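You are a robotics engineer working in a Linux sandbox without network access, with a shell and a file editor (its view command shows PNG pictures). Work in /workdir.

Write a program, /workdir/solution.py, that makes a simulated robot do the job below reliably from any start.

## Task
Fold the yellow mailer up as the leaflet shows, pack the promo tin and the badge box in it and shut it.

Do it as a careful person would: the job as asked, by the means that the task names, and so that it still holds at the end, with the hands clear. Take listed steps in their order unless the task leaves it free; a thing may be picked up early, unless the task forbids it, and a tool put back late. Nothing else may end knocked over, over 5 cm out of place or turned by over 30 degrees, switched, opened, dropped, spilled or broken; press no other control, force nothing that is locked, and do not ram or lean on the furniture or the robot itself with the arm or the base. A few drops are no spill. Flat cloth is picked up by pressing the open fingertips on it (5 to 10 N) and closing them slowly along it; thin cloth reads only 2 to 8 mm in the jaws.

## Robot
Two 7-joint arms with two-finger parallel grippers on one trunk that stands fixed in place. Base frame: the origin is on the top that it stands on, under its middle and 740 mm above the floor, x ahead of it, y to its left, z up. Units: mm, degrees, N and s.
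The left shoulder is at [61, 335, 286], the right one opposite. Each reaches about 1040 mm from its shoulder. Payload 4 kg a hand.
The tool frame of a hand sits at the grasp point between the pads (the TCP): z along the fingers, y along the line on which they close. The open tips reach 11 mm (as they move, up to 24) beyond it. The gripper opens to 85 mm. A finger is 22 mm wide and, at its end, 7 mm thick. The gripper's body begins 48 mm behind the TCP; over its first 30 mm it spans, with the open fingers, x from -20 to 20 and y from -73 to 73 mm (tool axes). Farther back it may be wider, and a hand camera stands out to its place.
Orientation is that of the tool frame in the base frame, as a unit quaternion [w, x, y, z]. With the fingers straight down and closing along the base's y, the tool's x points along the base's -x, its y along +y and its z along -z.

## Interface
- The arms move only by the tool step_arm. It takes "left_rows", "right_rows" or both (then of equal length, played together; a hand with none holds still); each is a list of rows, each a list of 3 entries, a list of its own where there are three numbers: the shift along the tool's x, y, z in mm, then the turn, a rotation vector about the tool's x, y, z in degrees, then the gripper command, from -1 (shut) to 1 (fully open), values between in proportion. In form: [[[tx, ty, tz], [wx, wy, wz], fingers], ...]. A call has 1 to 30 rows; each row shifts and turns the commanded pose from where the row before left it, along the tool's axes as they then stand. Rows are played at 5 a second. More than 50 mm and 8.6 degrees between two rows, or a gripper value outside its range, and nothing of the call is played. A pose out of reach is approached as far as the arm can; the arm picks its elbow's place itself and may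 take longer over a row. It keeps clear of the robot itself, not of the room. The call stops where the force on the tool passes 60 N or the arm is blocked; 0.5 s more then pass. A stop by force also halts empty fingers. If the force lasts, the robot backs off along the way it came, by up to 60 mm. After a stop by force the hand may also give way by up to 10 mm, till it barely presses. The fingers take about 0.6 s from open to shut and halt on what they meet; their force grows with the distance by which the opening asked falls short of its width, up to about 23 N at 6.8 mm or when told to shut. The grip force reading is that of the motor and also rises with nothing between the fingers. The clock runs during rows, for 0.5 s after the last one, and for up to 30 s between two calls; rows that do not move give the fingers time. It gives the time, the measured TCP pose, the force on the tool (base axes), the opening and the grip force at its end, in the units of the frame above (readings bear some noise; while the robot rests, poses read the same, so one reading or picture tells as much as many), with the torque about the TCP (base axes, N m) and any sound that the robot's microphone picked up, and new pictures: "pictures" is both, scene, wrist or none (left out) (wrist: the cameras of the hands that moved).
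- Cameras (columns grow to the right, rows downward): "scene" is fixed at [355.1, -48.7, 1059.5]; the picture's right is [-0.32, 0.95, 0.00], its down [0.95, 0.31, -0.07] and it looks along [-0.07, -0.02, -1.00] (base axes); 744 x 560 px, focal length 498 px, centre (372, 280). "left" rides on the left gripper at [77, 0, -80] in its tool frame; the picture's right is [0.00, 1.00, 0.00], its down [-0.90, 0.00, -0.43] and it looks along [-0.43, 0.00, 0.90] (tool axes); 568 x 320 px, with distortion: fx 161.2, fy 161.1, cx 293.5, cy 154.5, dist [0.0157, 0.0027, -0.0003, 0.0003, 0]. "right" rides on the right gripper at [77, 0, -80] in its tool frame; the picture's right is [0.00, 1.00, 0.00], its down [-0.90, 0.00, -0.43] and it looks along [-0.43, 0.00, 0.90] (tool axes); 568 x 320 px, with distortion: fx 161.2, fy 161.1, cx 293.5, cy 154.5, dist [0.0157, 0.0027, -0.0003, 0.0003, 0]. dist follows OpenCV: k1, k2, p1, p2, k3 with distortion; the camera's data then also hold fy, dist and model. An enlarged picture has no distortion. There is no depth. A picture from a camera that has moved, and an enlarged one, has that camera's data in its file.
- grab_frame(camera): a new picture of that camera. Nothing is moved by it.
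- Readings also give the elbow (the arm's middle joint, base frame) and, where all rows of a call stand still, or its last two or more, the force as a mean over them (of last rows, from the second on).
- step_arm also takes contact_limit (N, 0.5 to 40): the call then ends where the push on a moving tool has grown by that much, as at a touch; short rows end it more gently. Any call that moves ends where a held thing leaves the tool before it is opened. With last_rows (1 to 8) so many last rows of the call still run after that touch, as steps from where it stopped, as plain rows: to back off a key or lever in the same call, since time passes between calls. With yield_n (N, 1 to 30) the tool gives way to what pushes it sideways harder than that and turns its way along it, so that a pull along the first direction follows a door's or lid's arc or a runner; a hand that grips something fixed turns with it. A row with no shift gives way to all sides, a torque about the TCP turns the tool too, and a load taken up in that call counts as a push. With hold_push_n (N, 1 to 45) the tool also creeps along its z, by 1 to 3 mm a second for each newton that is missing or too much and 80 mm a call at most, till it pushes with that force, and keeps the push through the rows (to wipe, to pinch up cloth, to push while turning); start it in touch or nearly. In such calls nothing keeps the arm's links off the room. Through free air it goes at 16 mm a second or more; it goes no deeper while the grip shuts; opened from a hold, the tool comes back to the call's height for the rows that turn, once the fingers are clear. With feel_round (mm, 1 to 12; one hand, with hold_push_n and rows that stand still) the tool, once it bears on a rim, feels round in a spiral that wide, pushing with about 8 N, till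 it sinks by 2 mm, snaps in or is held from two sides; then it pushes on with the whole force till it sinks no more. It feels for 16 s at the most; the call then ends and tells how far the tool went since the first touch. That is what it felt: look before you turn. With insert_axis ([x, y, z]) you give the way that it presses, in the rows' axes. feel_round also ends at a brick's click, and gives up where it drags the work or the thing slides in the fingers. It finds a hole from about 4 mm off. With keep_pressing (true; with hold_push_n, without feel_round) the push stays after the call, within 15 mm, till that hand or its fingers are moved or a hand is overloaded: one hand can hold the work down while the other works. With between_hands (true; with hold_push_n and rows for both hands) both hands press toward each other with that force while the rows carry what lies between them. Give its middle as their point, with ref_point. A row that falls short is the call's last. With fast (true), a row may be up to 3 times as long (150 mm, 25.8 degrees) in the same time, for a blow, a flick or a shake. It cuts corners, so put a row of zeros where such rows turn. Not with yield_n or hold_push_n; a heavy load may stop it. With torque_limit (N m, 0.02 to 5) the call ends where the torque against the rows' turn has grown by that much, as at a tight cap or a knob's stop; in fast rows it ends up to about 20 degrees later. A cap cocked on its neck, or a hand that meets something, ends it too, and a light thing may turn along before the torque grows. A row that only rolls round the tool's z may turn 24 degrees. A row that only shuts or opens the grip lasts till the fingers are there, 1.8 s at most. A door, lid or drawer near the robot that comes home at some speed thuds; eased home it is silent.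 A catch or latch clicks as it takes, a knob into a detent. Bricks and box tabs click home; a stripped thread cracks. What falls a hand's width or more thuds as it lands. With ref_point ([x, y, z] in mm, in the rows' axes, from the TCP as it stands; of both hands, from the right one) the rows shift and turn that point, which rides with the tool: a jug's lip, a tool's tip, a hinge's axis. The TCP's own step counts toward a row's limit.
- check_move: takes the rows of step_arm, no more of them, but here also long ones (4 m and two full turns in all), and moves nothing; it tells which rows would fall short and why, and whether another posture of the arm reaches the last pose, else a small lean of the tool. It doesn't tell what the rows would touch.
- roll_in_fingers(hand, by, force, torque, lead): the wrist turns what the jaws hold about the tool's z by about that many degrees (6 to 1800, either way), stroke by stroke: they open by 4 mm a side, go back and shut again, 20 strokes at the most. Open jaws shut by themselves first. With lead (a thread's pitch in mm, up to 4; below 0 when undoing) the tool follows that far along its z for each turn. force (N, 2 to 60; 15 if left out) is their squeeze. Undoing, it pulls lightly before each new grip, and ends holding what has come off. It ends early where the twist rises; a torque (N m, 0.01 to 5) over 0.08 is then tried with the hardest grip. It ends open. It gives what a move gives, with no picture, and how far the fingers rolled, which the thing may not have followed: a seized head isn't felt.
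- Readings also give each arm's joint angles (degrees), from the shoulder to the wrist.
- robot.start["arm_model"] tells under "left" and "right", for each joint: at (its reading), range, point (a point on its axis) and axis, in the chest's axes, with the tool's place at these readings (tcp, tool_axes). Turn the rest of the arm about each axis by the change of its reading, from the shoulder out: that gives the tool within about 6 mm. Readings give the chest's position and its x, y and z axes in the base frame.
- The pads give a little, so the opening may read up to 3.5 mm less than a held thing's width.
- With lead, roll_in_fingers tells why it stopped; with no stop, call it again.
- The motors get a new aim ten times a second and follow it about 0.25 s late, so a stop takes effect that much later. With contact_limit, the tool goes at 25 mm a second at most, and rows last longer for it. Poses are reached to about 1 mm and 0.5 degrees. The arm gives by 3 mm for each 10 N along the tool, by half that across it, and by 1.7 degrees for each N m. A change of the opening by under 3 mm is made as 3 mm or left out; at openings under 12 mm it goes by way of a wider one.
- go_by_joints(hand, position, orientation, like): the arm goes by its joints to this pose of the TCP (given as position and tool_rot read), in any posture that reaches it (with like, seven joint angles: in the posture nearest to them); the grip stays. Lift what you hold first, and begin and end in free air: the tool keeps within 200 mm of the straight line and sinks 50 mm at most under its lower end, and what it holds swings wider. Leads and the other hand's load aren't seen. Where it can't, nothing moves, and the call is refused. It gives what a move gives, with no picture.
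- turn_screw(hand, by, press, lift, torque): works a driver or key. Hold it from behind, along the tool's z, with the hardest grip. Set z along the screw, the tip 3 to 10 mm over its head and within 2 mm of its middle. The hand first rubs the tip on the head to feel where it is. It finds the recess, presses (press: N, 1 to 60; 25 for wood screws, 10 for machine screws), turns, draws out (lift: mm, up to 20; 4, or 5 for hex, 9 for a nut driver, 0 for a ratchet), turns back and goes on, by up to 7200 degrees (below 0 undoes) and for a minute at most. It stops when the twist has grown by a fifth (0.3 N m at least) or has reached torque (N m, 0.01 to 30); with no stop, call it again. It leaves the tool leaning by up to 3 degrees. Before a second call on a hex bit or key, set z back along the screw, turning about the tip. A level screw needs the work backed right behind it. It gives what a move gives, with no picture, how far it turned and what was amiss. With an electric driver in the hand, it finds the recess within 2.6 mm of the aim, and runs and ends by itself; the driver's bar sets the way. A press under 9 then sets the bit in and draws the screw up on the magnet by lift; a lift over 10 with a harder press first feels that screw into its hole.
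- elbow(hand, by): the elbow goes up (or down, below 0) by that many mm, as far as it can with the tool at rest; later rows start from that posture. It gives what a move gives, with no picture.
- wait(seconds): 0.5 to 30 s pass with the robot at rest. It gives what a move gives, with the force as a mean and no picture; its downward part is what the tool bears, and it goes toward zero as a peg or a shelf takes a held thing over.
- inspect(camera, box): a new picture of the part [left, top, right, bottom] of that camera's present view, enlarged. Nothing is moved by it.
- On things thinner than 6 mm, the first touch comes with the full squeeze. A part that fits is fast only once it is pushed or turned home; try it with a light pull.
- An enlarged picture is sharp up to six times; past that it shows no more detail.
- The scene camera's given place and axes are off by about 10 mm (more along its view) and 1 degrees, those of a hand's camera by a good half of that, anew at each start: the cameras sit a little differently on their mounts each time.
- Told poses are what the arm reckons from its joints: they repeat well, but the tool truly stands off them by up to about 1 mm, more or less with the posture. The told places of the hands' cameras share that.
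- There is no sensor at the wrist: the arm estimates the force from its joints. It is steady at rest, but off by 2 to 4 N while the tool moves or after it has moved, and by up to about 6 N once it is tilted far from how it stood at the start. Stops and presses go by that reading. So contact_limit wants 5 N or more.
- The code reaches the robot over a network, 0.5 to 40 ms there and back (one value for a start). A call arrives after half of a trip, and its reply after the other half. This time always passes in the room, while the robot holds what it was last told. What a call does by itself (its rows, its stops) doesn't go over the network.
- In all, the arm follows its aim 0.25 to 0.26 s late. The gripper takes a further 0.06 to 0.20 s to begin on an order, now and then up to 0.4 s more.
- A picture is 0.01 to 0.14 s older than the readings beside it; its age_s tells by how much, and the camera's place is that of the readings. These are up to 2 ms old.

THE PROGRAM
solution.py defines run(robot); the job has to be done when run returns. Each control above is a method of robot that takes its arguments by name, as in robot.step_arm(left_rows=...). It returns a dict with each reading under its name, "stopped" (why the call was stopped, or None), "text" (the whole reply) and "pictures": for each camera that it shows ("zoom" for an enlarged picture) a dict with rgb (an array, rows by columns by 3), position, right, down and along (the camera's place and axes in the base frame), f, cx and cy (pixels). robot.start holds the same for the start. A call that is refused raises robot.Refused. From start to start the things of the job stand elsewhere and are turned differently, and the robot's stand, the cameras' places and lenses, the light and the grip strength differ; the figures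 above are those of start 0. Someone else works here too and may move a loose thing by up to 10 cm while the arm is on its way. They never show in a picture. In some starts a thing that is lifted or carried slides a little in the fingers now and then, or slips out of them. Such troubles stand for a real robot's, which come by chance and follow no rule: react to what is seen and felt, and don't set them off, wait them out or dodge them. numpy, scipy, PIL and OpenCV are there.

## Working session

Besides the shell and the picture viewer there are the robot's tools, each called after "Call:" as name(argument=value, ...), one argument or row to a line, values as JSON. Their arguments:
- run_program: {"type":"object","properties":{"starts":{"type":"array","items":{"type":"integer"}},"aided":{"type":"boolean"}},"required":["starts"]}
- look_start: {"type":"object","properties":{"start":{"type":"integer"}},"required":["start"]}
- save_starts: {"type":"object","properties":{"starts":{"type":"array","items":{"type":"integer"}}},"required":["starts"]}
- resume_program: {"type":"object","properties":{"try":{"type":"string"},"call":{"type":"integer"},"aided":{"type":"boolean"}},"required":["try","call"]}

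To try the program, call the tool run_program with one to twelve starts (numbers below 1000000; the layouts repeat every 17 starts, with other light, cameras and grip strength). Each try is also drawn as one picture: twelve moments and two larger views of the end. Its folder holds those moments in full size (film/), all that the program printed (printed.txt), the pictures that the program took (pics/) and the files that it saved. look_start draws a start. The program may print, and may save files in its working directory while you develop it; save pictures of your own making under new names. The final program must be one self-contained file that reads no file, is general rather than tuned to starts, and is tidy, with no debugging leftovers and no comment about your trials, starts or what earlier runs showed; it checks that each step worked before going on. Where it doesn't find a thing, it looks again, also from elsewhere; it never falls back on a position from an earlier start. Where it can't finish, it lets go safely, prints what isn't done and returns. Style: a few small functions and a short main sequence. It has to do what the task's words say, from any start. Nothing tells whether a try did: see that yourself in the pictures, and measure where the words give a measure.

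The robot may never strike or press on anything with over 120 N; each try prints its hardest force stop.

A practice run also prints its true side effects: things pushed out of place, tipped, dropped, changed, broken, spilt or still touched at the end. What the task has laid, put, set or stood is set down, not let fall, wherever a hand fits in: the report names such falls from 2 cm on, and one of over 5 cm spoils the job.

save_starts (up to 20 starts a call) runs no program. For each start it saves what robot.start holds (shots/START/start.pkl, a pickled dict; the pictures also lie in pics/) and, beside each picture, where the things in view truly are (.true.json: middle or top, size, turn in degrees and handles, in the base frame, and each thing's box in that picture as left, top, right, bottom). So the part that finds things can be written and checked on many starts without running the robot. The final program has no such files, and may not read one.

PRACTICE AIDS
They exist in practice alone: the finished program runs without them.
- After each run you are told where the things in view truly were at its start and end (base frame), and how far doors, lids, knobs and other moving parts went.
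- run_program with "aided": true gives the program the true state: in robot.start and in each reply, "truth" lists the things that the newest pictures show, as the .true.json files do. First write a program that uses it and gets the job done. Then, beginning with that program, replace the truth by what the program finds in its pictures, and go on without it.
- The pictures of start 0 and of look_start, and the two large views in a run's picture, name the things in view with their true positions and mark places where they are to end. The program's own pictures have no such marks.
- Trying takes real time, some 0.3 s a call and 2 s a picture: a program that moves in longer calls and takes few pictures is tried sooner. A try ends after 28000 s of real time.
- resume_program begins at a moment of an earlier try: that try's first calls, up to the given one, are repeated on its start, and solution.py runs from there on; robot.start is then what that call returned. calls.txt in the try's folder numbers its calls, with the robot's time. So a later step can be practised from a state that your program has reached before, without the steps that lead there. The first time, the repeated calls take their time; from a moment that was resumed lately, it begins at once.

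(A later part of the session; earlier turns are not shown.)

Call:
run_program(
  starts=[117,118,119,120,121],
)

```text
start 117: the program ran to its end; ended at 754 s after 339 calls; force stops 0; side effects: none; picture: runs/080_start117/film.png
truly, at the start (base frame, mm): yellow mailer middle [190.0, -41.0, 2.0], turned 70.0 degrees; promo tin middle [229.0, 286.0, 10.0], turned 167.0 degrees; yellow mailer inside top [186.0, -40.0, 3.0], turned 70.0 degrees; badge box middle [256.0, -267.0, 10.0], turned 95.0 degrees; yellow mailer right front ear middle [314.0, 37.0, 2.0], turned to -0.0 degrees (shut 90.0, open 0.0); yellow mailer right inner wall middle [258.0, 141.0, 2.0], turned to 0.0 degrees (shut 90.0, open 0.0); yellow mailer right wall top middle [246.0, 109.0, 2.0], turned to 0.0 degrees (shut 90.0, open 0.0); yellow mailer left front ear middle [233.0, -181.0, 2.0], turned to -0.0 degrees (shut 90.0, open 0.0); yellow mailer right outer wall middle [234.0, 76.0, 2.0], turned to -0.0 degrees (shut 90.0, open 0.0); yellow mailer front wall middle [275.0, -73.0, 2.0], turned to 0.0 degrees (shut 90.0, open 0.0); yellow mailer right back ear middle [147.0, 99.0, 2.0], turned to 0.0 degrees (shut 90.0, open 0.0); yellow mailer left outer wall middle [147.0, -158.0, 2.0], turned to -0.0 degrees (shut 90.0, open 0.0); yellow mailer left wall top middle [134.0, -191.0, 2.0], turned to 0.0 degrees (shut 90.0, open 0.0); yellow mailer left inner wall middle [123.0, -223.0, 2.0], turned to 0.0 degrees (shut 90.0, open 0.0)
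truly, at the end (base frame, mm): yellow mailer middle [288.0, 30.0, 2.0], turned -89.0 degrees; promo tin middle [288.0, 74.0, 13.0], turned 91.0 degrees; yellow mailer inside top [292.0, 30.0, 3.0], turned -89.0 degrees; badge box middle [290.0, -14.0, 13.0], turned -89.0 degrees; yellow mailer left wall top middle [287.0, 120.0, 64.0], turned to 92.3 degrees (shut 90.0, open 0.0); yellow mailer right wall top middle [290.0, -60.0, 64.0], turned to 92.0 degrees (shut 90.0, open 0.0); yellow mailer left outer wall middle [287.0, 124.0, 33.0], turned to 89.6 degrees (shut 90.0, open 0.0); yellow mailer right outer wall middle [290.0, -63.0, 33.0], turned to 89.6 degrees (shut 90.0, open 0.0); yellow mailer left lid wing middle [288.0, 112.0, 39.0], turned to 91.2 degrees (shut 90.0, open 0.0); yellow mailer right lid wing middle [291.0, -51.0, 39.0], turned to 91.3 degrees (shut 90.0, open 0.0); yellow mailer right back ear middle [322.0, -59.0, 31.0], turned to 89.5 degrees (shut 90.0, open 0.0); yellow mailer left inner wall middle [287.0, 117.0, 33.0], turned to 87.0 degrees (shut 90.0, open 0.0); yellow mailer right inner wall middle [290.0, -56.0, 33.0], turned to 87.4 degrees (shut 90.0, open 0.0); yellow mailer lid middle [289.0, 30.0, 62.0], turned to 91.2 degrees (shut 90.0, open 0.0); yellow mailer back wall middle [347.0, 31.0, 33.0], turned to 91.0 degrees (shut 90.0, open 0.0); green patch lead middle [243.0, 440.0, 3.0]
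truly, parts that move: yellow mailer right front ear turns from 90 (shut) to 0 (open) degrees: -0 at the start, -0 to 170.9 on the way, 89.5 at the end; yellow mailer right inner wall turns from 90 (shut) to 0 (open) degrees: 0 at the start, 0 to 109.8 on the way, 87.4 at the end; yellow mailer right wall top turns from 90 (shut) to 0 (open) degrees: 0 at the start, 0 to 94.1 on the way, 92 at the end; yellow mailer left front ear turns from 90 (shut) to 0 (open) degrees: -0 at the start, -2 to 171.4 on the way, 89.5 at the end; yellow mailer right outer wall turns from 90 (shut) to 0 (open) degrees: -0 at the start, -0.1 to 103 on the way, 89.6 at the end; yellow mailer front wall turns from 90 (shut) to 0 (open) degrees: 0 at the start, 0 to 113.5 on the way, 89.3 at the end; yellow mailer right back ear turns from 90 (shut) to 0 (open) degrees: 0 at the start, 0 to 163.3 on the way, 89.5 at the end; yellow mailer left outer wall turns from 90 (shut) to 0 (open) degrees: -0 at the start, -0.1 to 104.3 on the way, 89.6 at the end
The mailer is folded, packed and shut.

start 118: the program ran to its end; ended at 764 s after 347 calls; force stops 0; side effects: none; picture: runs/080_start118/film.png
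truly, at the start (base frame, mm): yellow mailer middle [259.0, -62.0, 2.0], turned 126.0 degrees; promo tin middle [272.0, 308.0, 10.0], turned 71.0 degrees; yellow mailer inside top [256.0, -64.0, 3.0], turned 126.0 degrees; badge box middle [172.0, -359.0, 10.0], turned 147.0 degrees; yellow mailer left inner wall middle [372.0, -220.0, 2.0], turned to 0.0 degrees (shut 90.0, open 0.0); yellow mailer left wall top middle [352.0, -192.0, 2.0], turned to 0.0 degrees (shut 90.0, open 0.0); yellow mailer left outer wall middle [332.0, -164.0, 2.0], turned to -0.0 degrees (shut 90.0, open 0.0); yellow mailer left front ear middle [399.0, -105.0, 2.0], turned to -0.0 degrees (shut 90.0, open 0.0); yellow mailer left back ear middle [254.0, -208.0, 2.0], turned to 0.0 degrees (shut 90.0, open 0.0); yellow mailer front wall middle [332.0, -10.0, 2.0], turned to 0.0 degrees (shut 90.0, open 0.0); yellow mailer left lid wing middle [174.0, -253.0, 2.0], turned to 0.0 degrees (shut 90.0, open 0.0); yellow mailer right front ear middle [264.0, 84.0, 2.0], turned to -0.0 degrees (shut 90.0, open 0.0); yellow mailer back wall middle [185.0, -115.0, 2.0], turned to -0.0 degrees (shut 90.0, open 0.0)
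truly, at the end (base frame, mm): yellow mailer middle [336.0, -19.0, 2.0], turned -88.0 degrees; promo tin middle [336.0, 25.0, 13.0], turned -88.0 degrees; yellow mailer inside top [340.0, -19.0, 3.0], turned -88.0 degrees; badge box middle [339.0, -61.0, 13.0], turned -86.0 degrees; yellow mailer right wall top middle [339.0, -109.0, 64.0], turned to 91.9 degrees (shut 90.0, open 0.0); yellow mailer left wall top middle [333.0, 71.0, 64.0], turned to 91.7 degrees (shut 90.0, open 0.0); yellow mailer right outer wall middle [339.0, -112.0, 33.0], turned to 89.6 degrees (shut 90.0, open 0.0); yellow mailer left outer wall middle [332.0, 75.0, 33.0], turned to 89.6 degrees (shut 90.0, open 0.0); yellow mailer right lid wing middle [339.0, -100.0, 39.0], turned to 92.0 degrees (shut 90.0, open 0.0); yellow mailer left lid wing middle [334.0, 63.0, 39.0], turned to 90.7 degrees (shut 90.0, open 0.0); yellow mailer right back ear middle [371.0, -108.0, 31.0], turned to 89.5 degrees (shut 90.0, open 0.0); yellow mailer right inner wall middle [338.0, -105.0, 33.0], turned to 87.4 degrees (shut 90.0, open 0.0); yellow mailer left inner wall middle [333.0, 68.0, 33.0], turned to 87.6 degrees (shut 90.0, open 0.0); yellow mailer lid middle [336.0, -19.0, 62.0], turned to 91.3 degrees (shut 90.0, open 0.0); green patch lead middle [293.0, 390.0, 3.0]; yellow mailer back wall middle [394.0, -17.0, 33.0], turned to 90.9 degrees (shut 90.0, open 0.0)
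truly, parts that move: yellow mailer left inner wall turns from 90 (shut) to 0 (open) degrees: 0 at the start, 0 to 109.7 on the way, 87.6 at the end; yellow mailer left wall top turns from 90 (shut) to 0 (open) degrees: 0 at the start, 0 to 93.9 on the way, 91.7 at the end; yellow mailer left outer wall turns from 90 (shut) to 0 (open) degrees: -0 at the start, -0.1 to 103.3 on the way, 89.6 at the end; yellow mailer left front ear turns from 90 (shut) to 0 (open) degrees: -0 at the start, -0 to 171.9 on the way, 89.5 at the end; yellow mailer left back ear turns from 90 (shut) to 0 (open) degrees: 0 at the start, 0 to 162.6 on the way, 89.5 at the end; yellow mailer front wall turns from 90 (shut) to 0 (open) degrees: 0 at the start, 0 to 112.2 on the way, 89.4 at the end; yellow mailer left lid wing turns from 90 (shut) to 0 (open) degrees: 0 at the start, -1.6 to 172 on the way, 90.7 at the end; yellow mailer right front ear turns from 90 (shut) to 0 (open) degrees: -0 at the start, -0 to 170.8 on the way, 89.5 at the end
The mailer is folded, packed and shut.

start 119: the program ran to its end; ended at 742 s after 333 calls; force stops 0; side effects: none; picture: runs/080_start119/film.png
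truly, at the start (base frame, mm): yellow mailer middle [261.0, -49.0, 2.0], turned 74.0 degrees; promo tin middle [220.0, 252.0, 10.0], turned -65.0 degrees; yellow mailer inside top [257.0, -48.0, 3.0], turned 74.0 degrees; badge box middle [319.0, -318.0, 10.0], turned 88.0 degrees; yellow mailer right front ear middle [379.0, 38.0, 2.0], turned to -0.0 degrees (shut 90.0, open 0.0); yellow mailer right inner wall middle [315.0, 137.0, 2.0], turned to 0.0 degrees (shut 90.0, open 0.0); yellow mailer right wall top middle [305.0, 105.0, 2.0], turned to 0.0 degrees (shut 90.0, open 0.0); yellow mailer right outer wall middle [296.0, 71.0, 2.0], turned to -0.0 degrees (shut 90.0, open 0.0); yellow mailer front wall middle [348.0, -74.0, 2.0], turned to 0.0 degrees (shut 90.0, open 0.0); yellow mailer right back ear middle [207.0, 87.0, 2.0], turned to 0.0 degrees (shut 90.0, open 0.0); yellow mailer left front ear middle [315.0, -185.0, 2.0], turned to -0.0 degrees (shut 90.0, open 0.0); yellow mailer back wall middle [174.0, -24.0, 2.0], turned to -0.0 degrees (shut 90.0, open 0.0); yellow mailer right lid wing middle [117.0, 102.0, 2.0], turned to 0.0 degrees (shut 90.0, open 0.0); yellow mailer left inner wall middle [207.0, -236.0, 2.0], turned to 0.0 degrees (shut 90.0, open 0.0); yellow mailer left outer wall middle [226.0, -169.0, 2.0], turned to -0.0 degrees (shut 90.0, open 0.0); green patch lead middle [293.0, 390.0, 3.0]
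truly, at the end (base frame, mm): yellow mailer middle [335.0, 3.0, 2.0], turned -88.0 degrees; promo tin middle [334.0, 45.0, 13.0], turned 91.0 degrees; yellow mailer inside top [339.0, 3.0, 3.0], turned -88.0 degrees; badge box middle [338.0, -43.0, 13.0], turned -90.0 degrees; yellow mailer left wall top middle [333.0, 93.0, 64.0], turned to 92.6 degrees (shut 90.0, open 0.0); yellow mailer right wall top middle [338.0, -88.0, 64.0], turned to 92.9 degrees (shut 90.0, open 0.0); yellow mailer left outer wall middle [332.0, 96.0, 33.0], turned to 89.6 degrees (shut 90.0, open 0.0); yellow mailer right outer wall middle [338.0, -91.0, 33.0], turned to 89.6 degrees (shut 90.0, open 0.0); yellow mailer left lid wing middle [333.0, 84.0, 39.0], turned to 91.5 degrees (shut 90.0, open 0.0); yellow mailer right lid wing middle [338.0, -79.0, 39.0], turned to 91.5 degrees (shut 90.0, open 0.0); yellow mailer left inner wall middle [333.0, 89.0, 33.0], turned to 86.8 degrees (shut 90.0, open 0.0); yellow mailer right back ear middle [370.0, -87.0, 31.0], turned to 89.5 degrees (shut 90.0, open 0.0); yellow mailer right inner wall middle [338.0, -84.0, 33.0], turned to 86.5 degrees (shut 90.0, open 0.0); yellow mailer left front ear middle [299.0, 92.0, 32.0], turned to 89.5 degrees (shut 90.0, open 0.0); yellow mailer lid middle [336.0, 3.0, 62.0], turned to 91.2 degrees (shut 90.0, open 0.0); green patch lead middle [293.0, 390.0, 3.0]
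truly, parts that move: yellow mailer right front ear turns from 90 (shut) to 0 (open) degrees: -0 at the start, -0 to 168.5 on the way, 89.5 at the end; yellow mailer right inner wall turns from 90 (shut) to 0 (open) degrees: 0 at the start, 0 to 109.7 on the way, 86.5 at the end; yellow mailer right wall top turns from 90 (shut) to 0 (open) degrees: 0 at the start, 0 to 94.4 on the way, 92.9 at the end; yellow mailer right outer wall turns from 90 (shut) to 0 (open) degrees: -0 at the start, -0.1 to 103.6 on the way, 89.6 at the end; yellow mailer front wall turns from 90 (shut) to 0 (open) degrees: 0 at the start, 0 to 111.3 on the way, 89.3 at the end; yellow mailer right back ear turns from 90 (shut) to 0 (open) degrees: 0 at the start, 0 to 162.2 on the way, 89.5 at the end; yellow mailer left front ear turns from 90 (shut) to 0 (open) degrees: -0 at the start, -0 to 169.7 on the way, 89.5 at the end; yellow mailer back wall turns from 90 (shut) to 0 (open) degrees: -0 at the start, -0.4 to 106.7 on the way, 91 at the end
The mailer is folded, packed and shut.

start 120: the program ran to its end; ended at 752 s after 334 calls; force stops 0; side effects: none; picture: runs/080_start120/film.png
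truly, at the start (base frame, mm): yellow mailer middle [256.0, -76.0, 2.0], turned 85.0 degrees; promo tin middle [302.0, 264.0, 10.0], turned -86.0 degrees; yellow mailer inside top [252.0, -76.0, 3.0], turned 85.0 degrees; badge box middle [233.0, -392.0, 10.0], turned -118.0 degrees; yellow mailer left front ear middle [335.0, -200.0, 2.0], turned to -0.0 degrees (shut 90.0, open 0.0); yellow mailer left inner wall middle [239.0, -270.0, 2.0], turned to 0.0 degrees (shut 90.0, open 0.0); yellow mailer right front ear middle [354.0, 32.0, 2.0], turned to -0.0 degrees (shut 90.0, open 0.0); yellow mailer left wall top middle [242.0, -236.0, 2.0], turned to 0.0 degrees (shut 90.0, open 0.0); yellow mailer left outer wall middle [245.0, -201.0, 2.0], turned to -0.0 degrees (shut 90.0, open 0.0); yellow mailer front wall middle [345.0, -84.0, 2.0], turned to 0.0 degrees (shut 90.0, open 0.0); yellow mailer right wall top middle [269.0, 83.0, 2.0], turned to 0.0 degrees (shut 90.0, open 0.0); yellow mailer right inner wall middle [272.0, 117.0, 2.0], turned to 0.0 degrees (shut 90.0, open 0.0); yellow mailer right outer wall middle [266.0, 48.0, 2.0], turned to -0.0 degrees (shut 90.0, open 0.0); yellow mailer left back ear middle [157.0, -185.0, 2.0], turned to 0.0 degrees (shut 90.0, open 0.0)
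truly, at the end (base frame, mm): yellow mailer middle [333.0, -55.0, 2.0], turned -88.0 degrees; promo tin middle [329.0, -10.0, 13.0], turned 91.0 degrees; yellow mailer inside top [337.0, -55.0, 3.0], turned -88.0 degrees; badge box middle [337.0, -98.0, 13.0], turned 91.0 degrees; yellow mailer right wall top middle [335.0, -145.0, 64.0], turned to 92.1 degrees (shut 90.0, open 0.0); yellow mailer left wall top middle [330.0, 35.0, 65.0], turned to 89.1 degrees (shut 90.0, open 0.0); yellow mailer right outer wall middle [336.0, -149.0, 33.0], turned to 89.6 degrees (shut 90.0, open 0.0); yellow mailer left outer wall middle [330.0, 38.0, 33.0], turned to 89.6 degrees (shut 90.0, open 0.0); yellow mailer right lid wing middle [336.0, -136.0, 39.0], turned to 91.7 degrees (shut 90.0, open 0.0); yellow mailer left lid wing middle [331.0, 26.0, 39.0], turned to 91.6 degrees (shut 90.0, open 0.0); yellow mailer right back ear middle [368.0, -144.0, 31.0], turned to 89.5 degrees (shut 90.0, open 0.0); yellow mailer right inner wall middle [335.0, -142.0, 33.0], turned to 87.3 degrees (shut 90.0, open 0.0); yellow mailer left inner wall middle [330.0, 31.0, 34.0], turned to 90.2 degrees (shut 90.0, open 0.0); yellow mailer lid middle [333.0, -55.0, 62.0], turned to 91.2 degrees (shut 90.0, open 0.0); yellow mailer back wall middle [391.0, -53.0, 33.0], turned to 91.0 degrees (shut 90.0, open 0.0); yellow mailer tuck flap middle [276.0, -57.0, 32.0], turned to 88.4 degrees (shut 90.0, open 0.0)
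truly, parts that move: yellow mailer left front ear turns from 90 (shut) to 0 (open) degrees: -0 at the start, -0 to 171.8 on the way, 89.5 at the end; yellow mailer left inner wall turns from 90 (shut) to 0 (open) degrees: 0 at the start, 0 to 109.2 on the way, 90.2 at the end; yellow mailer right front ear turns from 90 (shut) to 0 (open) degrees: -0 at the start, -0 to 172 on the way, 89.5 at the end; yellow mailer left wall top turns from 90 (shut) to 0 (open) degrees: 0 at the start, 0 to 90.8 on the way, 89.1 at the end; yellow mailer left outer wall turns from 90 (shut) to 0 (open) degrees: -0 at the start, -0.1 to 101.8 on the way, 89.6 at the end; yellow mailer front wall turns from 90 (shut) to 0 (open) degrees: 0 at the start, 0 to 117.4 on the way, 89.3 at the end; yellow mailer right wall top turns from 90 (shut) to 0 (open) degrees: 0 at the start, 0 to 94.3 on the way, 92.1 at the end; yellow mailer right inner wall turns from 90 (shut) to 0 (open) degrees: 0 at the start, 0 to 109.5 on the way, 87.3 at the end
The mailer is folded, packed and shut.

start 121: the program ran to its end; ended at 750 s after 340 calls; force stops 0; side effects: none; picture: runs/080_start121/film.png
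truly, at the start (base frame, mm): yellow mailer middle [219.0, -54.0, 2.0], turned 86.0 degrees; promo tin middle [182.0, 254.0, 10.0], turned -111.0 degrees; yellow mailer inside top [215.0, -54.0, 3.0], turned 86.0 degrees; badge box middle [271.0, -344.0, 10.0], turned -126.0 degrees; yellow mailer right front ear middle [316.0, 56.0, 2.0], turned to -0.0 degrees (shut 90.0, open 0.0); yellow mailer front wall middle [309.0, -60.0, 2.0], turned to 0.0 degrees (shut 90.0, open 0.0); yellow mailer right wall top middle [231.0, 106.0, 2.0], turned to 0.0 degrees (shut 90.0, open 0.0); yellow mailer right outer wall middle [228.0, 71.0, 2.0], turned to -0.0 degrees (shut 90.0, open 0.0); yellow mailer right inner wall middle [233.0, 140.0, 2.0], turned to 0.0 degrees (shut 90.0, open 0.0); yellow mailer left front ear middle [299.0, -176.0, 2.0], turned to -0.0 degrees (shut 90.0, open 0.0); yellow mailer left inner wall middle [205.0, -247.0, 2.0], turned to 0.0 degrees (shut 90.0, open 0.0); yellow mailer right back ear middle [138.0, 69.0, 2.0], turned to 0.0 degrees (shut 90.0, open 0.0); yellow mailer left wall top middle [207.0, -213.0, 2.0], turned to 0.0 degrees (shut 90.0, open 0.0); yellow mailer left outer wall middle [210.0, -178.0, 2.0], turned to -0.0 degrees (shut 90.0, open 0.0); yellow mailer back wall middle [128.0, -47.0, 2.0], turned to -0.0 degrees (shut 90.0, open 0.0)
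truly, at the end (base frame, mm): yellow mailer middle [285.0, -14.0, 2.0], turned -89.0 degrees; promo tin middle [283.0, 28.0, 13.0], turned 92.0 degrees; yellow mailer inside top [289.0, -14.0, 3.0], turned -89.0 degrees; badge box middle [285.0, -57.0, 13.0], turned 92.0 degrees; yellow mailer left wall top middle [283.0, 76.0, 64.0], turned to 92.5 degrees (shut 90.0, open 0.0); yellow mailer right wall top middle [286.0, -104.0, 64.0], turned to 91.9 degrees (shut 90.0, open 0.0); yellow mailer left outer wall middle [283.0, 79.0, 33.0], turned to 89.6 degrees (shut 90.0, open 0.0); yellow mailer right outer wall middle [286.0, -108.0, 33.0], turned to 89.6 degrees (shut 90.0, open 0.0); yellow mailer left lid wing middle [284.0, 67.0, 39.0], turned to 91.4 degrees (shut 90.0, open 0.0); yellow mailer right lid wing middle [287.0, -96.0, 39.0], turned to 91.1 degrees (shut 90.0, open 0.0); yellow mailer right back ear middle [318.0, -104.0, 31.0], turned to 89.5 degrees (shut 90.0, open 0.0); yellow mailer left inner wall middle [283.0, 72.0, 33.0], turned to 86.8 degrees (shut 90.0, open 0.0); yellow mailer right inner wall middle [286.0, -100.0, 33.0], turned to 87.4 degrees (shut 90.0, open 0.0); yellow mailer lid middle [285.0, -14.0, 62.0], turned to 91.2 degrees (shut 90.0, open 0.0); yellow mailer back wall middle [343.0, -13.0, 33.0], turned to 91.0 degrees (shut 90.0, open 0.0); yellow mailer tuck flap middle [228.0, -15.0, 32.0], turned to 88.4 degrees (shut 90.0, open 0.0)
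truly, parts that move: yellow mailer right front ear turns from 90 (shut) to 0 (open) degrees: -0 at the start, -0 to 171.9 on the way, 89.5 at the end; yellow mailer front wall turns from 90 (shut) to 0 (open) degrees: 0 at the start, 0 to 113.6 on the way, 89.3 at the end; yellow mailer right wall top turns from 90 (shut) to 0 (open) degrees: 0 at the start, 0 to 94.2 on the way, 91.9 at the end; yellow mailer right outer wall turns from 90 (shut) to 0 (open) degrees: -0 at the start, -0.1 to 103.6 on the way, 89.6 at the end; yellow mailer right inner wall turns from 90 (shut) to 0 (open) degrees: 0 at the start, 0 to 109.7 on the way, 87.4 at the end; yellow mailer left front ear turns from 90 (shut) to 0 (open) degrees: -0 at the start, -0 to 171.8 on the way, 89.5 at the end; yellow mailer left inner wall turns from 90 (shut) to 0 (open) degrees: 0 at the start, 0 to 108.9 on the way, 86.8 at the end; yellow mailer right back ear turns from 90 (shut) to 0 (open) degrees: 0 at the start, 0 to 162.8 on the way, 89.5 at the end
The mailer is folded, packed and shut.
```

View /workdir/runs/080_start120/film.png

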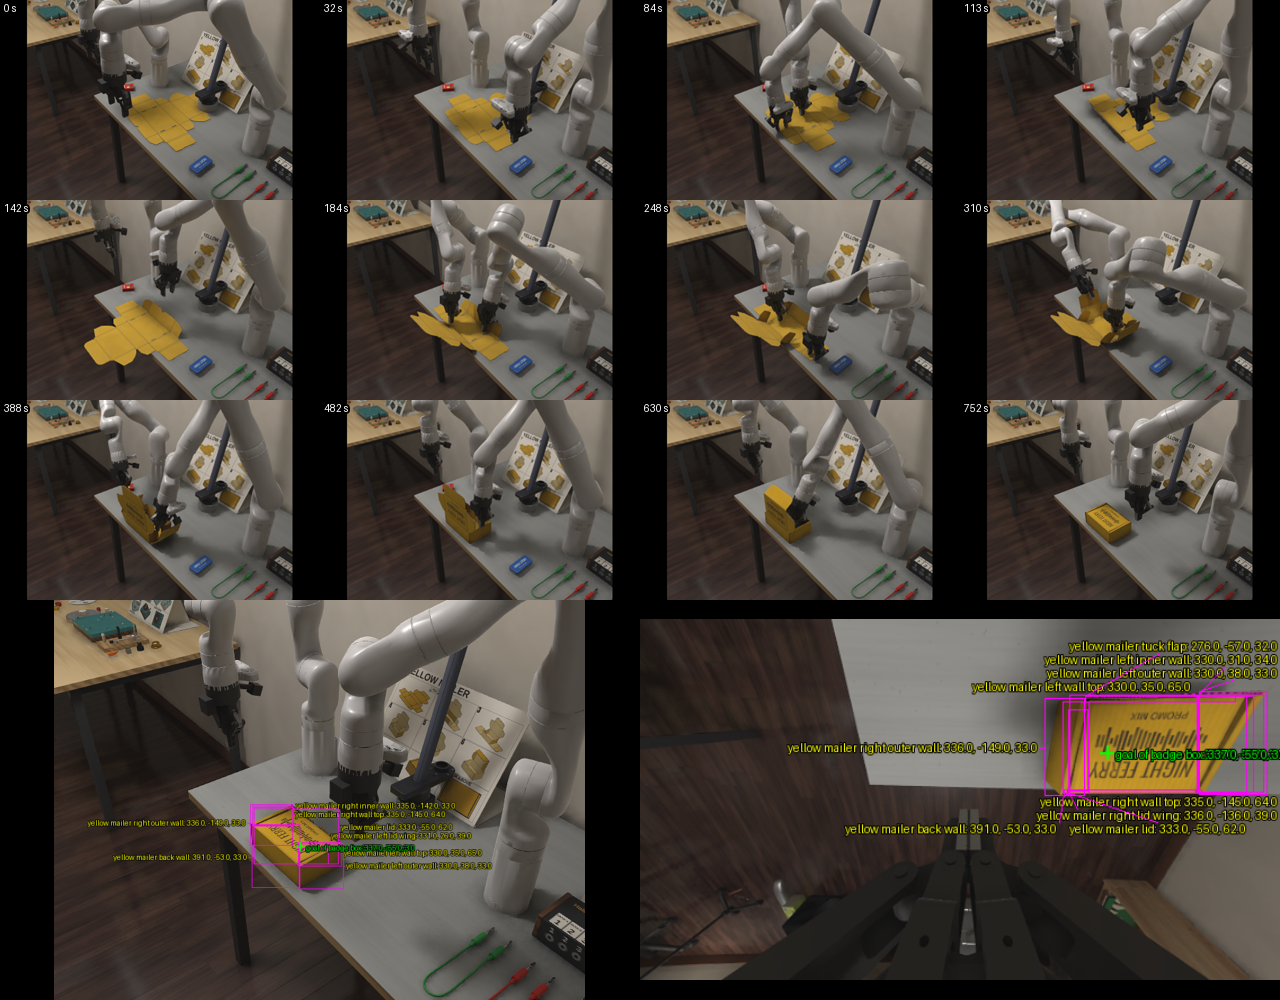

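Call:
run_program(
  starts=[122,123,124,125,126,127],
)

```text
start 122: the program ran to its end; ended at 793 s after 366 calls; force stops 1, the hardest at 60 N; side effects: none; picture: runs/081_start122/film.png
truly, at the start (base frame, mm): yellow mailer middle [228.0, -77.0, 2.0], turned 103.0 degrees; promo tin middle [152.0, 239.0, 10.0], turned -137.0 degrees; yellow mailer inside top [224.0, -78.0, 3.0], turned 103.0 degrees; badge box middle [205.0, -372.0, 10.0], turned -47.0 degrees; yellow mailer left inner wall middle [273.0, -266.0, 2.0], turned to 0.0 degrees (shut 90.0, open 0.0); yellow mailer left wall top middle [265.0, -232.0, 2.0], turned to 0.0 degrees (shut 90.0, open 0.0); yellow mailer left front ear middle [342.0, -169.0, 2.0], turned to -0.0 degrees (shut 90.0, open 0.0); yellow mailer left outer wall middle [257.0, -198.0, 2.0], turned to -0.0 degrees (shut 90.0, open 0.0); yellow mailer front wall middle [316.0, -56.0, 2.0], turned to 0.0 degrees (shut 90.0, open 0.0); yellow mailer right front ear middle [288.0, 57.0, 2.0], turned to -0.0 degrees (shut 90.0, open 0.0); yellow mailer left back ear middle [168.0, -211.0, 2.0], turned to 0.0 degrees (shut 90.0, open 0.0)
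truly, at the end (base frame, mm): yellow mailer middle [329.0, -17.0, 2.0], turned -89.0 degrees; promo tin middle [331.0, 27.0, 13.0], turned 90.0 degrees; yellow mailer inside top [333.0, -17.0, 3.0], turned -89.0 degrees; badge box middle [331.0, -61.0, 13.0], turned 92.0 degrees; yellow mailer left wall top middle [327.0, 73.0, 64.0], turned to 92.1 degrees (shut 90.0, open 0.0); yellow mailer right wall top middle [331.0, -107.0, 64.0], turned to 92.1 degrees (shut 90.0, open 0.0); yellow mailer left outer wall middle [327.0, 77.0, 33.0], turned to 89.6 degrees (shut 90.0, open 0.0); yellow mailer left lid wing middle [328.0, 65.0, 39.0], turned to 91.4 degrees (shut 90.0, open 0.0); yellow mailer right outer wall middle [331.0, -110.0, 33.0], turned to 89.6 degrees (shut 90.0, open 0.0); yellow mailer left inner wall middle [327.0, 69.0, 33.0], turned to 87.2 degrees (shut 90.0, open 0.0); yellow mailer right lid wing middle [331.0, -98.0, 39.0], turned to 91.1 degrees (shut 90.0, open 0.0); yellow mailer right back ear middle [363.0, -106.0, 31.0], turned to 89.5 degrees (shut 90.0, open 0.0); yellow mailer right inner wall middle [331.0, -103.0, 33.0], turned to 87.3 degrees (shut 90.0, open 0.0); yellow mailer left front ear middle [294.0, 72.0, 32.0], turned to 89.5 degrees (shut 90.0, open 0.0); yellow mailer lid middle [329.0, -17.0, 62.0], turned to 91.2 degrees (shut 90.0, open 0.0); green patch lead middle [293.0, 390.0, 3.0]
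truly, parts that move: yellow mailer left inner wall turns from 90 (shut) to 0 (open) degrees: 0 at the start, 0 to 109.7 on the way, 87.2 at the end; yellow mailer left wall top turns from 90 (shut) to 0 (open) degrees: 0 at the start, -0.1 to 94 on the way, 92.1 at the end; yellow mailer left front ear turns from 90 (shut) to 0 (open) degrees: -0 at the start, -0 to 172 on the way, 89.5 at the end; yellow mailer left outer wall turns from 90 (shut) to 0 (open) degrees: -0 at the start, -0.1 to 104.5 on the way, 89.6 at the end; yellow mailer front wall turns from 90 (shut) to 0 (open) degrees: 0 at the start, 0 to 115.3 on the way, 89.3 at the end; yellow mailer right front ear turns from 90 (shut) to 0 (open) degrees: -0 at the start, -0 to 171.9 on the way, 89.5 at the end; yellow mailer left back ear turns from 90 (shut) to 0 (open) degrees: 0 at the start, 0 to 165 on the way, 89.5 at the end; yellow mailer right inner wall turns from 90 (shut) to 0 (open) degrees: 0 at the start, 0 to 111.2 on the way, 87.3 at the end
The mailer is folded, packed and shut.

start 123: the program ran to its end; ended at 829 s after 392 calls; force stops 2, the hardest at 60 N; side effects: none; picture: runs/081_start123/film.png
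truly, at the start (base frame, mm): yellow mailer middle [285.0, -117.0, 2.0], turned 117.0 degrees; promo tin middle [145.0, 207.0, 10.0], turned -63.0 degrees; yellow mailer inside top [281.0, -119.0, 3.0], turned 117.0 degrees; badge box middle [228.0, -387.0, 10.0], turned -40.0 degrees; yellow mailer front wall middle [365.0, -76.0, 2.0], turned to 0.0 degrees (shut 90.0, open 0.0); yellow mailer left front ear middle [417.0, -180.0, 2.0], turned to -0.0 degrees (shut 90.0, open 0.0); yellow mailer left inner wall middle [373.0, -290.0, 2.0], turned to 0.0 degrees (shut 90.0, open 0.0); yellow mailer left wall top middle [358.0, -260.0, 2.0], turned to 0.0 degrees (shut 90.0, open 0.0); yellow mailer right front ear middle [311.0, 27.0, 2.0], turned to -0.0 degrees (shut 90.0, open 0.0); yellow mailer left outer wall middle [342.0, -229.0, 2.0], turned to -0.0 degrees (shut 90.0, open 0.0); yellow mailer left back ear middle [258.0, -261.0, 2.0], turned to 0.0 degrees (shut 90.0, open 0.0); yellow mailer right outer wall middle [228.0, -6.0, 2.0], turned to -0.0 degrees (shut 90.0, open 0.0); yellow mailer left lid wing middle [172.0, -293.0, 2.0], turned to 0.0 degrees (shut 90.0, open 0.0)
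truly, at the end (base frame, mm): yellow mailer middle [332.0, -19.0, 2.0], turned -89.0 degrees; promo tin middle [331.0, 26.0, 13.0], turned 91.0 degrees; yellow mailer inside top [336.0, -19.0, 3.0], turned -89.0 degrees; badge box middle [334.0, -63.0, 13.0], turned 91.0 degrees; yellow mailer left wall top middle [330.0, 71.0, 64.0], turned to 92.2 degrees (shut 90.0, open 0.0); yellow mailer right wall top middle [334.0, -109.0, 64.0], turned to 92.2 degrees (shut 90.0, open 0.0); yellow mailer left outer wall middle [330.0, 74.0, 33.0], turned to 89.6 degrees (shut 90.0, open 0.0); yellow mailer left lid wing middle [331.0, 62.0, 39.0], turned to 91.8 degrees (shut 90.0, open 0.0); yellow mailer right outer wall middle [334.0, -113.0, 33.0], turned to 89.6 degrees (shut 90.0, open 0.0); yellow mailer left inner wall middle [330.0, 67.0, 33.0], turned to 87.1 degrees (shut 90.0, open 0.0); yellow mailer right lid wing middle [334.0, -101.0, 39.0], turned to 91.1 degrees (shut 90.0, open 0.0); yellow mailer right back ear middle [366.0, -108.0, 31.0], turned to 89.5 degrees (shut 90.0, open 0.0); yellow mailer right inner wall middle [334.0, -105.0, 33.0], turned to 87.2 degrees (shut 90.0, open 0.0); yellow mailer lid middle [332.0, -19.0, 62.0], turned to 91.1 degrees (shut 90.0, open 0.0); yellow mailer back wall middle [390.0, -18.0, 33.0], turned to 91.1 degrees (shut 90.0, open 0.0); green patch lead middle [293.0, 390.0, 3.0]
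truly, parts that move: yellow mailer front wall turns from 90 (shut) to 0 (open) degrees: 0 at the start, 0 to 113.3 on the way, 89.3 at the end; yellow mailer left front ear turns from 90 (shut) to 0 (open) degrees: -0 at the start, -0 to 171.6 on the way, 89.5 at the end; yellow mailer left inner wall turns from 90 (shut) to 0 (open) degrees: 0 at the start, 0 to 109.5 on the way, 87.1 at the end; yellow mailer left wall top turns from 90 (shut) to 0 (open) degrees: 0 at the start, -0.1 to 94.1 on the way, 92.2 at the end; yellow mailer right front ear turns from 90 (shut) to 0 (open) degrees: -0 at the start, -0 to 171.2 on the way, 89.5 at the end; yellow mailer left outer wall turns from 90 (shut) to 0 (open) degrees: -0 at the start, -0 to 104.4 on the way, 89.6 at the end; yellow mailer left back ear turns from 90 (shut) to 0 (open) degrees: 0 at the start, 0 to 164.6 on the way, 89.5 at the end; yellow mailer right outer wall turns from 90 (shut) to 0 (open) degrees: -0 at the start, -0.1 to 103.9 on the way, 89.6 at the end
The mailer is folded, packed and shut.

start 124: the program ran to its end; ended at 760 s after 344 calls; force stops 0; side effects: none; picture: runs/081_start124/film.png
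truly, at the start (base frame, mm): yellow mailer middle [248.0, -22.0, 2.0], turned 120.0 degrees; promo tin middle [170.0, 276.0, 10.0], turned 146.0 degrees; yellow mailer inside top [244.0, -24.0, 3.0], turned 120.0 degrees; badge box middle [253.0, -335.0, 10.0], turned -91.0 degrees; yellow mailer left inner wall middle [346.0, -189.0, 2.0], turned to 0.0 degrees (shut 90.0, open 0.0); yellow mailer left wall top middle [328.0, -160.0, 2.0], turned to 0.0 degrees (shut 90.0, open 0.0); yellow mailer left front ear middle [383.0, -77.0, 2.0], turned to -0.0 degrees (shut 90.0, open 0.0); yellow mailer left outer wall middle [311.0, -129.0, 2.0], turned to -0.0 degrees (shut 90.0, open 0.0); yellow mailer front wall middle [326.0, 24.0, 2.0], turned to 0.0 degrees (shut 90.0, open 0.0); yellow mailer right front ear middle [266.0, 124.0, 2.0], turned to -0.0 degrees (shut 90.0, open 0.0); yellow mailer left back ear middle [229.0, -167.0, 2.0], turned to 0.0 degrees (shut 90.0, open 0.0); green patch lead middle [293.0, 390.0, 3.0]; yellow mailer left lid wing middle [145.0, -203.0, 2.0], turned to 0.0 degrees (shut 90.0, open 0.0); yellow mailer right outer wall middle [185.0, 86.0, 2.0], turned to -0.0 degrees (shut 90.0, open 0.0); yellow mailer back wall middle [169.0, -67.0, 2.0], turned to -0.0 degrees (shut 90.0, open 0.0); yellow mailer right wall top middle [167.0, 116.0, 2.0], turned to 0.0 degrees (shut 90.0, open 0.0)
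truly, at the end (base frame, mm): yellow mailer middle [336.0, 7.0, 2.0], turned -88.0 degrees; promo tin middle [338.0, 51.0, 13.0], turned -88.0 degrees; yellow mailer inside top [340.0, 7.0, 3.0], turned -88.0 degrees; badge box middle [340.0, -37.0, 13.0], turned 93.0 degrees; yellow mailer left wall top middle [333.0, 97.0, 64.0], turned to 92.5 degrees (shut 90.0, open 0.0); yellow mailer right wall top middle [339.0, -84.0, 64.0], turned to 92.6 degrees (shut 90.0, open 0.0); yellow mailer left outer wall middle [333.0, 100.0, 33.0], turned to 89.6 degrees (shut 90.0, open 0.0); yellow mailer left lid wing middle [334.0, 88.0, 39.0], turned to 91.2 degrees (shut 90.0, open 0.0); yellow mailer right outer wall middle [340.0, -87.0, 33.0], turned to 89.6 degrees (shut 90.0, open 0.0); yellow mailer left inner wall middle [333.0, 93.0, 33.0], turned to 86.9 degrees (shut 90.0, open 0.0); yellow mailer right lid wing middle [340.0, -75.0, 39.0], turned to 91.2 degrees (shut 90.0, open 0.0); yellow mailer right back ear middle [372.0, -82.0, 31.0], turned to 89.5 degrees (shut 90.0, open 0.0); yellow mailer right inner wall middle [339.0, -80.0, 33.0], turned to 86.7 degrees (shut 90.0, open 0.0); yellow mailer left front ear middle [300.0, 95.0, 32.0], turned to 89.5 degrees (shut 90.0, open 0.0); yellow mailer lid middle [337.0, 7.0, 62.0], turned to 91.2 degrees (shut 90.0, open 0.0); green patch lead middle [293.0, 390.0, 3.0]
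truly, parts that move: yellow mailer left inner wall turns from 90 (shut) to 0 (open) degrees: 0 at the start, 0 to 109.4 on the way, 86.9 at the end; yellow mailer left wall top turns from 90 (shut) to 0 (open) degrees: 0 at the start, -0.2 to 94 on the way, 92.5 at the end; yellow mailer left front ear turns from 90 (shut) to 0 (open) degrees: -0 at the start, -0 to 171.6 on the way, 89.5 at the end; yellow mailer left outer wall turns from 90 (shut) to 0 (open) degrees: -0 at the start, -0.1 to 104.6 on the way, 89.6 at the end; yellow mailer front wall turns from 90 (shut) to 0 (open) degrees: 0 at the start, 0 to 114.3 on the way, 89.3 at the end; yellow mailer right front ear turns from 90 (shut) to 0 (open) degrees: -0 at the start, -0 to 169.4 on the way, 89.5 at the end; yellow mailer left back ear turns from 90 (shut) to 0 (open) degrees: 0 at the start, 0 to 164.9 on the way, 89.5 at the end; yellow mailer left lid wing turns from 90 (shut) to 0 (open) degrees: 0 at the start, -0.3 to 172 on the way, 91.2 at the end
The mailer is folded, packed and shut.

start 125: the program ran to its end; ended at 740 s after 331 calls; force stops 0; side effects: none; picture: runs/081_start125/film.png
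truly, at the start (base frame, mm): yellow mailer middle [228.0, -3.0, 2.0], turned 60.0 degrees; promo tin middle [242.0, 349.0, 10.0], turned 56.0 degrees; yellow mailer inside top [224.0, -1.0, 3.0], turned 60.0 degrees; badge box middle [252.0, -270.0, 10.0], turned -103.0 degrees; yellow mailer right inner wall middle [324.0, 166.0, 2.0], turned to 0.0 degrees (shut 90.0, open 0.0); yellow mailer right wall top middle [307.0, 136.0, 2.0], turned to 0.0 degrees (shut 90.0, open 0.0); yellow mailer right front ear middle [363.0, 54.0, 2.0], turned to -0.0 degrees (shut 90.0, open 0.0); yellow mailer right outer wall middle [290.0, 106.0, 2.0], turned to -0.0 degrees (shut 90.0, open 0.0); yellow mailer front wall middle [306.0, -48.0, 2.0], turned to 0.0 degrees (shut 90.0, open 0.0); yellow mailer left front ear middle [248.0, -148.0, 2.0], turned to -0.0 degrees (shut 90.0, open 0.0); yellow mailer right back ear middle [208.0, 142.0, 2.0], turned to 0.0 degrees (shut 90.0, open 0.0); green patch lead middle [243.0, 440.0, 3.0]; yellow mailer left outer wall middle [166.0, -111.0, 2.0], turned to -0.0 degrees (shut 90.0, open 0.0); yellow mailer left wall top middle [149.0, -142.0, 2.0], turned to 0.0 degrees (shut 90.0, open 0.0); yellow mailer left inner wall middle [132.0, -171.0, 2.0], turned to 0.0 degrees (shut 90.0, open 0.0); yellow mailer right lid wing middle [124.0, 178.0, 2.0], turned to 0.0 degrees (shut 90.0, open 0.0)
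truly, at the end (base frame, mm): yellow mailer middle [290.0, 38.0, 2.0], turned -91.0 degrees; promo tin middle [292.0, 83.0, 13.0], turned -91.0 degrees; yellow mailer inside top [294.0, 38.0, 3.0], turned -91.0 degrees; badge box middle [292.0, -5.0, 13.0], turned 89.0 degrees; yellow mailer left wall top middle [292.0, 128.0, 64.0], turned to 92.2 degrees (shut 90.0, open 0.0); yellow mailer right wall top middle [288.0, -52.0, 64.0], turned to 92.4 degrees (shut 90.0, open 0.0); yellow mailer left outer wall middle [292.0, 132.0, 33.0], turned to 89.6 degrees (shut 90.0, open 0.0); yellow mailer left lid wing middle [292.0, 119.0, 39.0], turned to 91.8 degrees (shut 90.0, open 0.0); yellow mailer right outer wall middle [288.0, -55.0, 33.0], turned to 89.6 degrees (shut 90.0, open 0.0); yellow mailer left inner wall middle [292.0, 125.0, 33.0], turned to 87.1 degrees (shut 90.0, open 0.0); yellow mailer right lid wing middle [289.0, -43.0, 39.0], turned to 91.0 degrees (shut 90.0, open 0.0); yellow mailer right back ear middle [320.0, -53.0, 31.0], turned to 89.5 degrees (shut 90.0, open 0.0); yellow mailer right inner wall middle [288.0, -48.0, 33.0], turned to 87.0 degrees (shut 90.0, open 0.0); yellow mailer lid middle [290.0, 38.0, 62.0], turned to 91.1 degrees (shut 90.0, open 0.0); yellow mailer back wall middle [348.0, 37.0, 33.0], turned to 91.1 degrees (shut 90.0, open 0.0); green patch lead middle [243.0, 440.0, 3.0]
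truly, parts that move: yellow mailer right inner wall turns from 90 (shut) to 0 (open) degrees: 0 at the start, 0 to 109.5 on the way, 87 at the end; yellow mailer right wall top turns from 90 (shut) to 0 (open) degrees: 0 at the start, -0.1 to 94.2 on the way, 92.4 at the end; yellow mailer right front ear turns from 90 (shut) to 0 (open) degrees: -0 at the start, -0 to 170.9 on the way, 89.5 at the end; yellow mailer right outer wall turns from 90 (shut) to 0 (open) degrees: -0 at the start, -0.1 to 103.6 on the way, 89.6 at the end; yellow mailer front wall turns from 90 (shut) to 0 (open) degrees: 0 at the start, 0 to 111.6 on the way, 89.3 at the end; yellow mailer left front ear turns from 90 (shut) to 0 (open) degrees: -0 at the start, -1.6 to 171.7 on the way, 89.5 at the end; yellow mailer right back ear turns from 90 (shut) to 0 (open) degrees: 0 at the start, 0 to 162.7 on the way, 89.5 at the end; yellow mailer left outer wall turns from 90 (shut) to 0 (open) degrees: -0 at the start, -0.1 to 104 on the way, 89.6 at the end
The mailer is folded, packed and shut.

start 126: the program ran to its end; ended at 741 s after 336 calls; force stops 0; side effects: none; picture: runs/081_start126/film.png
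truly, at the start (base frame, mm): yellow mailer middle [266.0, -89.0, 2.0], turned 76.0 degrees; promo tin middle [197.0, 239.0, 10.0], turned -144.0 degrees; yellow mailer inside top [262.0, -88.0, 3.0], turned 76.0 degrees; badge box middle [243.0, -353.0, 10.0], turned -19.0 degrees; yellow mailer right front ear middle [381.0, 2.0, 2.0], turned to -0.0 degrees (shut 90.0, open 0.0); yellow mailer right inner wall middle [313.0, 99.0, 2.0], turned to 0.0 degrees (shut 90.0, open 0.0); yellow mailer right wall top middle [305.0, 66.0, 2.0], turned to 0.0 degrees (shut 90.0, open 0.0); yellow mailer right outer wall middle [296.0, 32.0, 2.0], turned to -0.0 degrees (shut 90.0, open 0.0); yellow mailer front wall middle [353.0, -111.0, 2.0], turned to 0.0 degrees (shut 90.0, open 0.0); yellow mailer right back ear middle [208.0, 46.0, 2.0], turned to 0.0 degrees (shut 90.0, open 0.0); yellow mailer back wall middle [178.0, -67.0, 2.0], turned to -0.0 degrees (shut 90.0, open 0.0); yellow mailer right lid wing middle [117.0, 58.0, 2.0], turned to 0.0 degrees (shut 90.0, open 0.0); yellow mailer left front ear middle [324.0, -223.0, 2.0], turned to -0.0 degrees (shut 90.0, open 0.0); green patch lead middle [293.0, 390.0, 3.0]
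truly, at the end (base frame, mm): yellow mailer middle [335.0, -19.0, 2.0], turned -88.0 degrees; promo tin middle [334.0, 26.0, 13.0], turned 91.0 degrees; yellow mailer inside top [339.0, -19.0, 3.0], turned -88.0 degrees; badge box middle [337.0, -62.0, 13.0], turned 93.0 degrees; yellow mailer left wall top middle [332.0, 71.0, 64.0], turned to 92.0 degrees (shut 90.0, open 0.0); yellow mailer right wall top middle [337.0, -109.0, 64.0], turned to 92.4 degrees (shut 90.0, open 0.0); yellow mailer left outer wall middle [332.0, 75.0, 33.0], turned to 89.6 degrees (shut 90.0, open 0.0); yellow mailer right outer wall middle [337.0, -112.0, 33.0], turned to 89.6 degrees (shut 90.0, open 0.0); yellow mailer left lid wing middle [333.0, 62.0, 39.0], turned to 91.8 degrees (shut 90.0, open 0.0); yellow mailer left inner wall middle [332.0, 67.0, 33.0], turned to 87.4 degrees (shut 90.0, open 0.0); yellow mailer right lid wing middle [337.0, -100.0, 39.0], turned to 91.3 degrees (shut 90.0, open 0.0); yellow mailer right back ear middle [369.0, -108.0, 31.0], turned to 89.5 degrees (shut 90.0, open 0.0); yellow mailer right inner wall middle [337.0, -105.0, 33.0], turned to 86.9 degrees (shut 90.0, open 0.0); yellow mailer lid middle [335.0, -19.0, 62.0], turned to 91.1 degrees (shut 90.0, open 0.0); green patch lead middle [293.0, 390.0, 3.0]; yellow mailer back wall middle [393.0, -17.0, 33.0], turned to 91.1 degrees (shut 90.0, open 0.0)
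truly, parts that move: yellow mailer right front ear turns from 90 (shut) to 0 (open) degrees: -0 at the start, -0 to 171.6 on the way, 89.5 at the end; yellow mailer right inner wall turns from 90 (shut) to 0 (open) degrees: 0 at the start, 0 to 109.5 on the way, 86.9 at the end; yellow mailer right wall top turns from 90 (shut) to 0 (open) degrees: 0 at the start, -0.3 to 94.3 on the way, 92.4 at the end; yellow mailer right outer wall turns from 90 (shut) to 0 (open) degrees: -0 at the start, -0.1 to 102 on the way, 89.6 at the end; yellow mailer front wall turns from 90 (shut) to 0 (open) degrees: 0 at the start, 0 to 113.4 on the way, 89.3 at the end; yellow mailer right back ear turns from 90 (shut) to 0 (open) degrees: 0 at the start, 0 to 162.4 on the way, 89.5 at the end; yellow mailer back wall turns from 90 (shut) to 0 (open) degrees: -0 at the start, -0.3 to 107.3 on the way, 91.1 at the end; yellow mailer right lid wing turns from 90 (shut) to 0 (open) degrees: 0 at the start, -0.5 to 172 on the way, 91.3 at the end
The mailer is folded, packed and shut.

start 127: the program ran to its end; ended at 746 s after 338 calls; force stops 0; side effects: none; picture: runs/081_start127/film.png
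truly, at the start (base frame, mm): yellow mailer middle [293.0, -102.0, 2.0], turned 115.0 degrees; promo tin middle [41.0, 164.0, 10.0], turned 179.0 degrees; yellow mailer inside top [289.0, -103.0, 3.0], turned 115.0 degrees; badge box middle [287.0, -382.0, 10.0], turned 43.0 degrees; yellow mailer left inner wall middle [375.0, -277.0, 2.0], turned to 0.0 degrees (shut 90.0, open 0.0); yellow mailer front wall middle [375.0, -63.0, 2.0], turned to 0.0 degrees (shut 90.0, open 0.0); yellow mailer left wall top middle [361.0, -246.0, 2.0], turned to 0.0 degrees (shut 90.0, open 0.0); yellow mailer left front ear middle [423.0, -169.0, 2.0], turned to -0.0 degrees (shut 90.0, open 0.0); yellow mailer right front ear middle [324.0, 41.0, 2.0], turned to -0.0 degrees (shut 90.0, open 0.0); yellow mailer left outer wall middle [346.0, -215.0, 2.0], turned to -0.0 degrees (shut 90.0, open 0.0); yellow mailer left back ear middle [262.0, -245.0, 2.0], turned to 0.0 degrees (shut 90.0, open 0.0)
truly, at the end (base frame, mm): yellow mailer middle [333.0, -7.0, 2.0], turned -87.0 degrees; promo tin middle [330.0, 34.0, 13.0], turned 93.0 degrees; yellow mailer inside top [337.0, -7.0, 3.0], turned -87.0 degrees; badge box middle [336.0, -52.0, 13.0], turned -87.0 degrees; yellow mailer left wall top middle [329.0, 83.0, 64.0], turned to 92.0 degrees (shut 90.0, open 0.0); yellow mailer right wall top middle [337.0, -98.0, 64.0], turned to 91.9 degrees (shut 90.0, open 0.0); yellow mailer left outer wall middle [329.0, 86.0, 33.0], turned to 89.6 degrees (shut 90.0, open 0.0); yellow mailer right outer wall middle [337.0, -101.0, 33.0], turned to 89.6 degrees (shut 90.0, open 0.0); yellow mailer left lid wing middle [330.0, 74.0, 39.0], turned to 91.4 degrees (shut 90.0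, open 0.0); yellow mailer left inner wall middle [329.0, 79.0, 33.0], turned to 87.3 degrees (shut 90.0, open 0.0); yellow mailer right lid wing middle [337.0, -89.0, 39.0], turned to 91.3 degrees (shut 90.0, open 0.0); yellow mailer right back ear middle [369.0, -96.0, 31.0], turned to 89.5 degrees (shut 90.0, open 0.0); yellow mailer right inner wall middle [337.0, -94.0, 33.0], turned to 87.5 degrees (shut 90.0, open 0.0); yellow mailer lid middle [333.0, -7.0, 62.0], turned to 91.1 degrees (shut 90.0, open 0.0); green patch lead middle [293.0, 390.0, 3.0]; yellow mailer back wall middle [391.0, -5.0, 33.0], turned to 91.0 degrees (shut 90.0, open 0.0)
truly, parts that move: yellow mailer left inner wall turns from 90 (shut) to 0 (open) degrees: 0 at the start, 0 to 111 on the way, 87.3 at the end; yellow mailer front wall turns from 90 (shut) to 0 (open) degrees: 0 at the start, 0 to 114.6 on the way, 89.3 at the end; yellow mailer left wall top turns from 90 (shut) to 0 (open) degrees: 0 at the start, -0.2 to 94.1 on the way, 92 at the end; yellow mailer left front ear turns from 90 (shut) to 0 (open) degrees: -0 at the start, -0 to 172 on the way, 89.5 at the end; yellow mailer right front ear turns from 90 (shut) to 0 (open) degrees: -0 at the start, -0 to 171.9 on the way, 89.5 at the end; yellow mailer left outer wall turns from 90 (shut) to 0 (open) degrees: -0 at the start, -0.1 to 104.6 on the way, 89.6 at the end; yellow mailer left back ear turns from 90 (shut) to 0 (open) degrees: 0 at the start, 0 to 164.6 on the way, 89.5 at the end; yellow mailer right inner wall turns from 90 (shut) to 0 (open) degrees: 0 at the start, 0 to 110.3 on the way, 87.5 at the end
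The mailer is folded, packed and shut.
```

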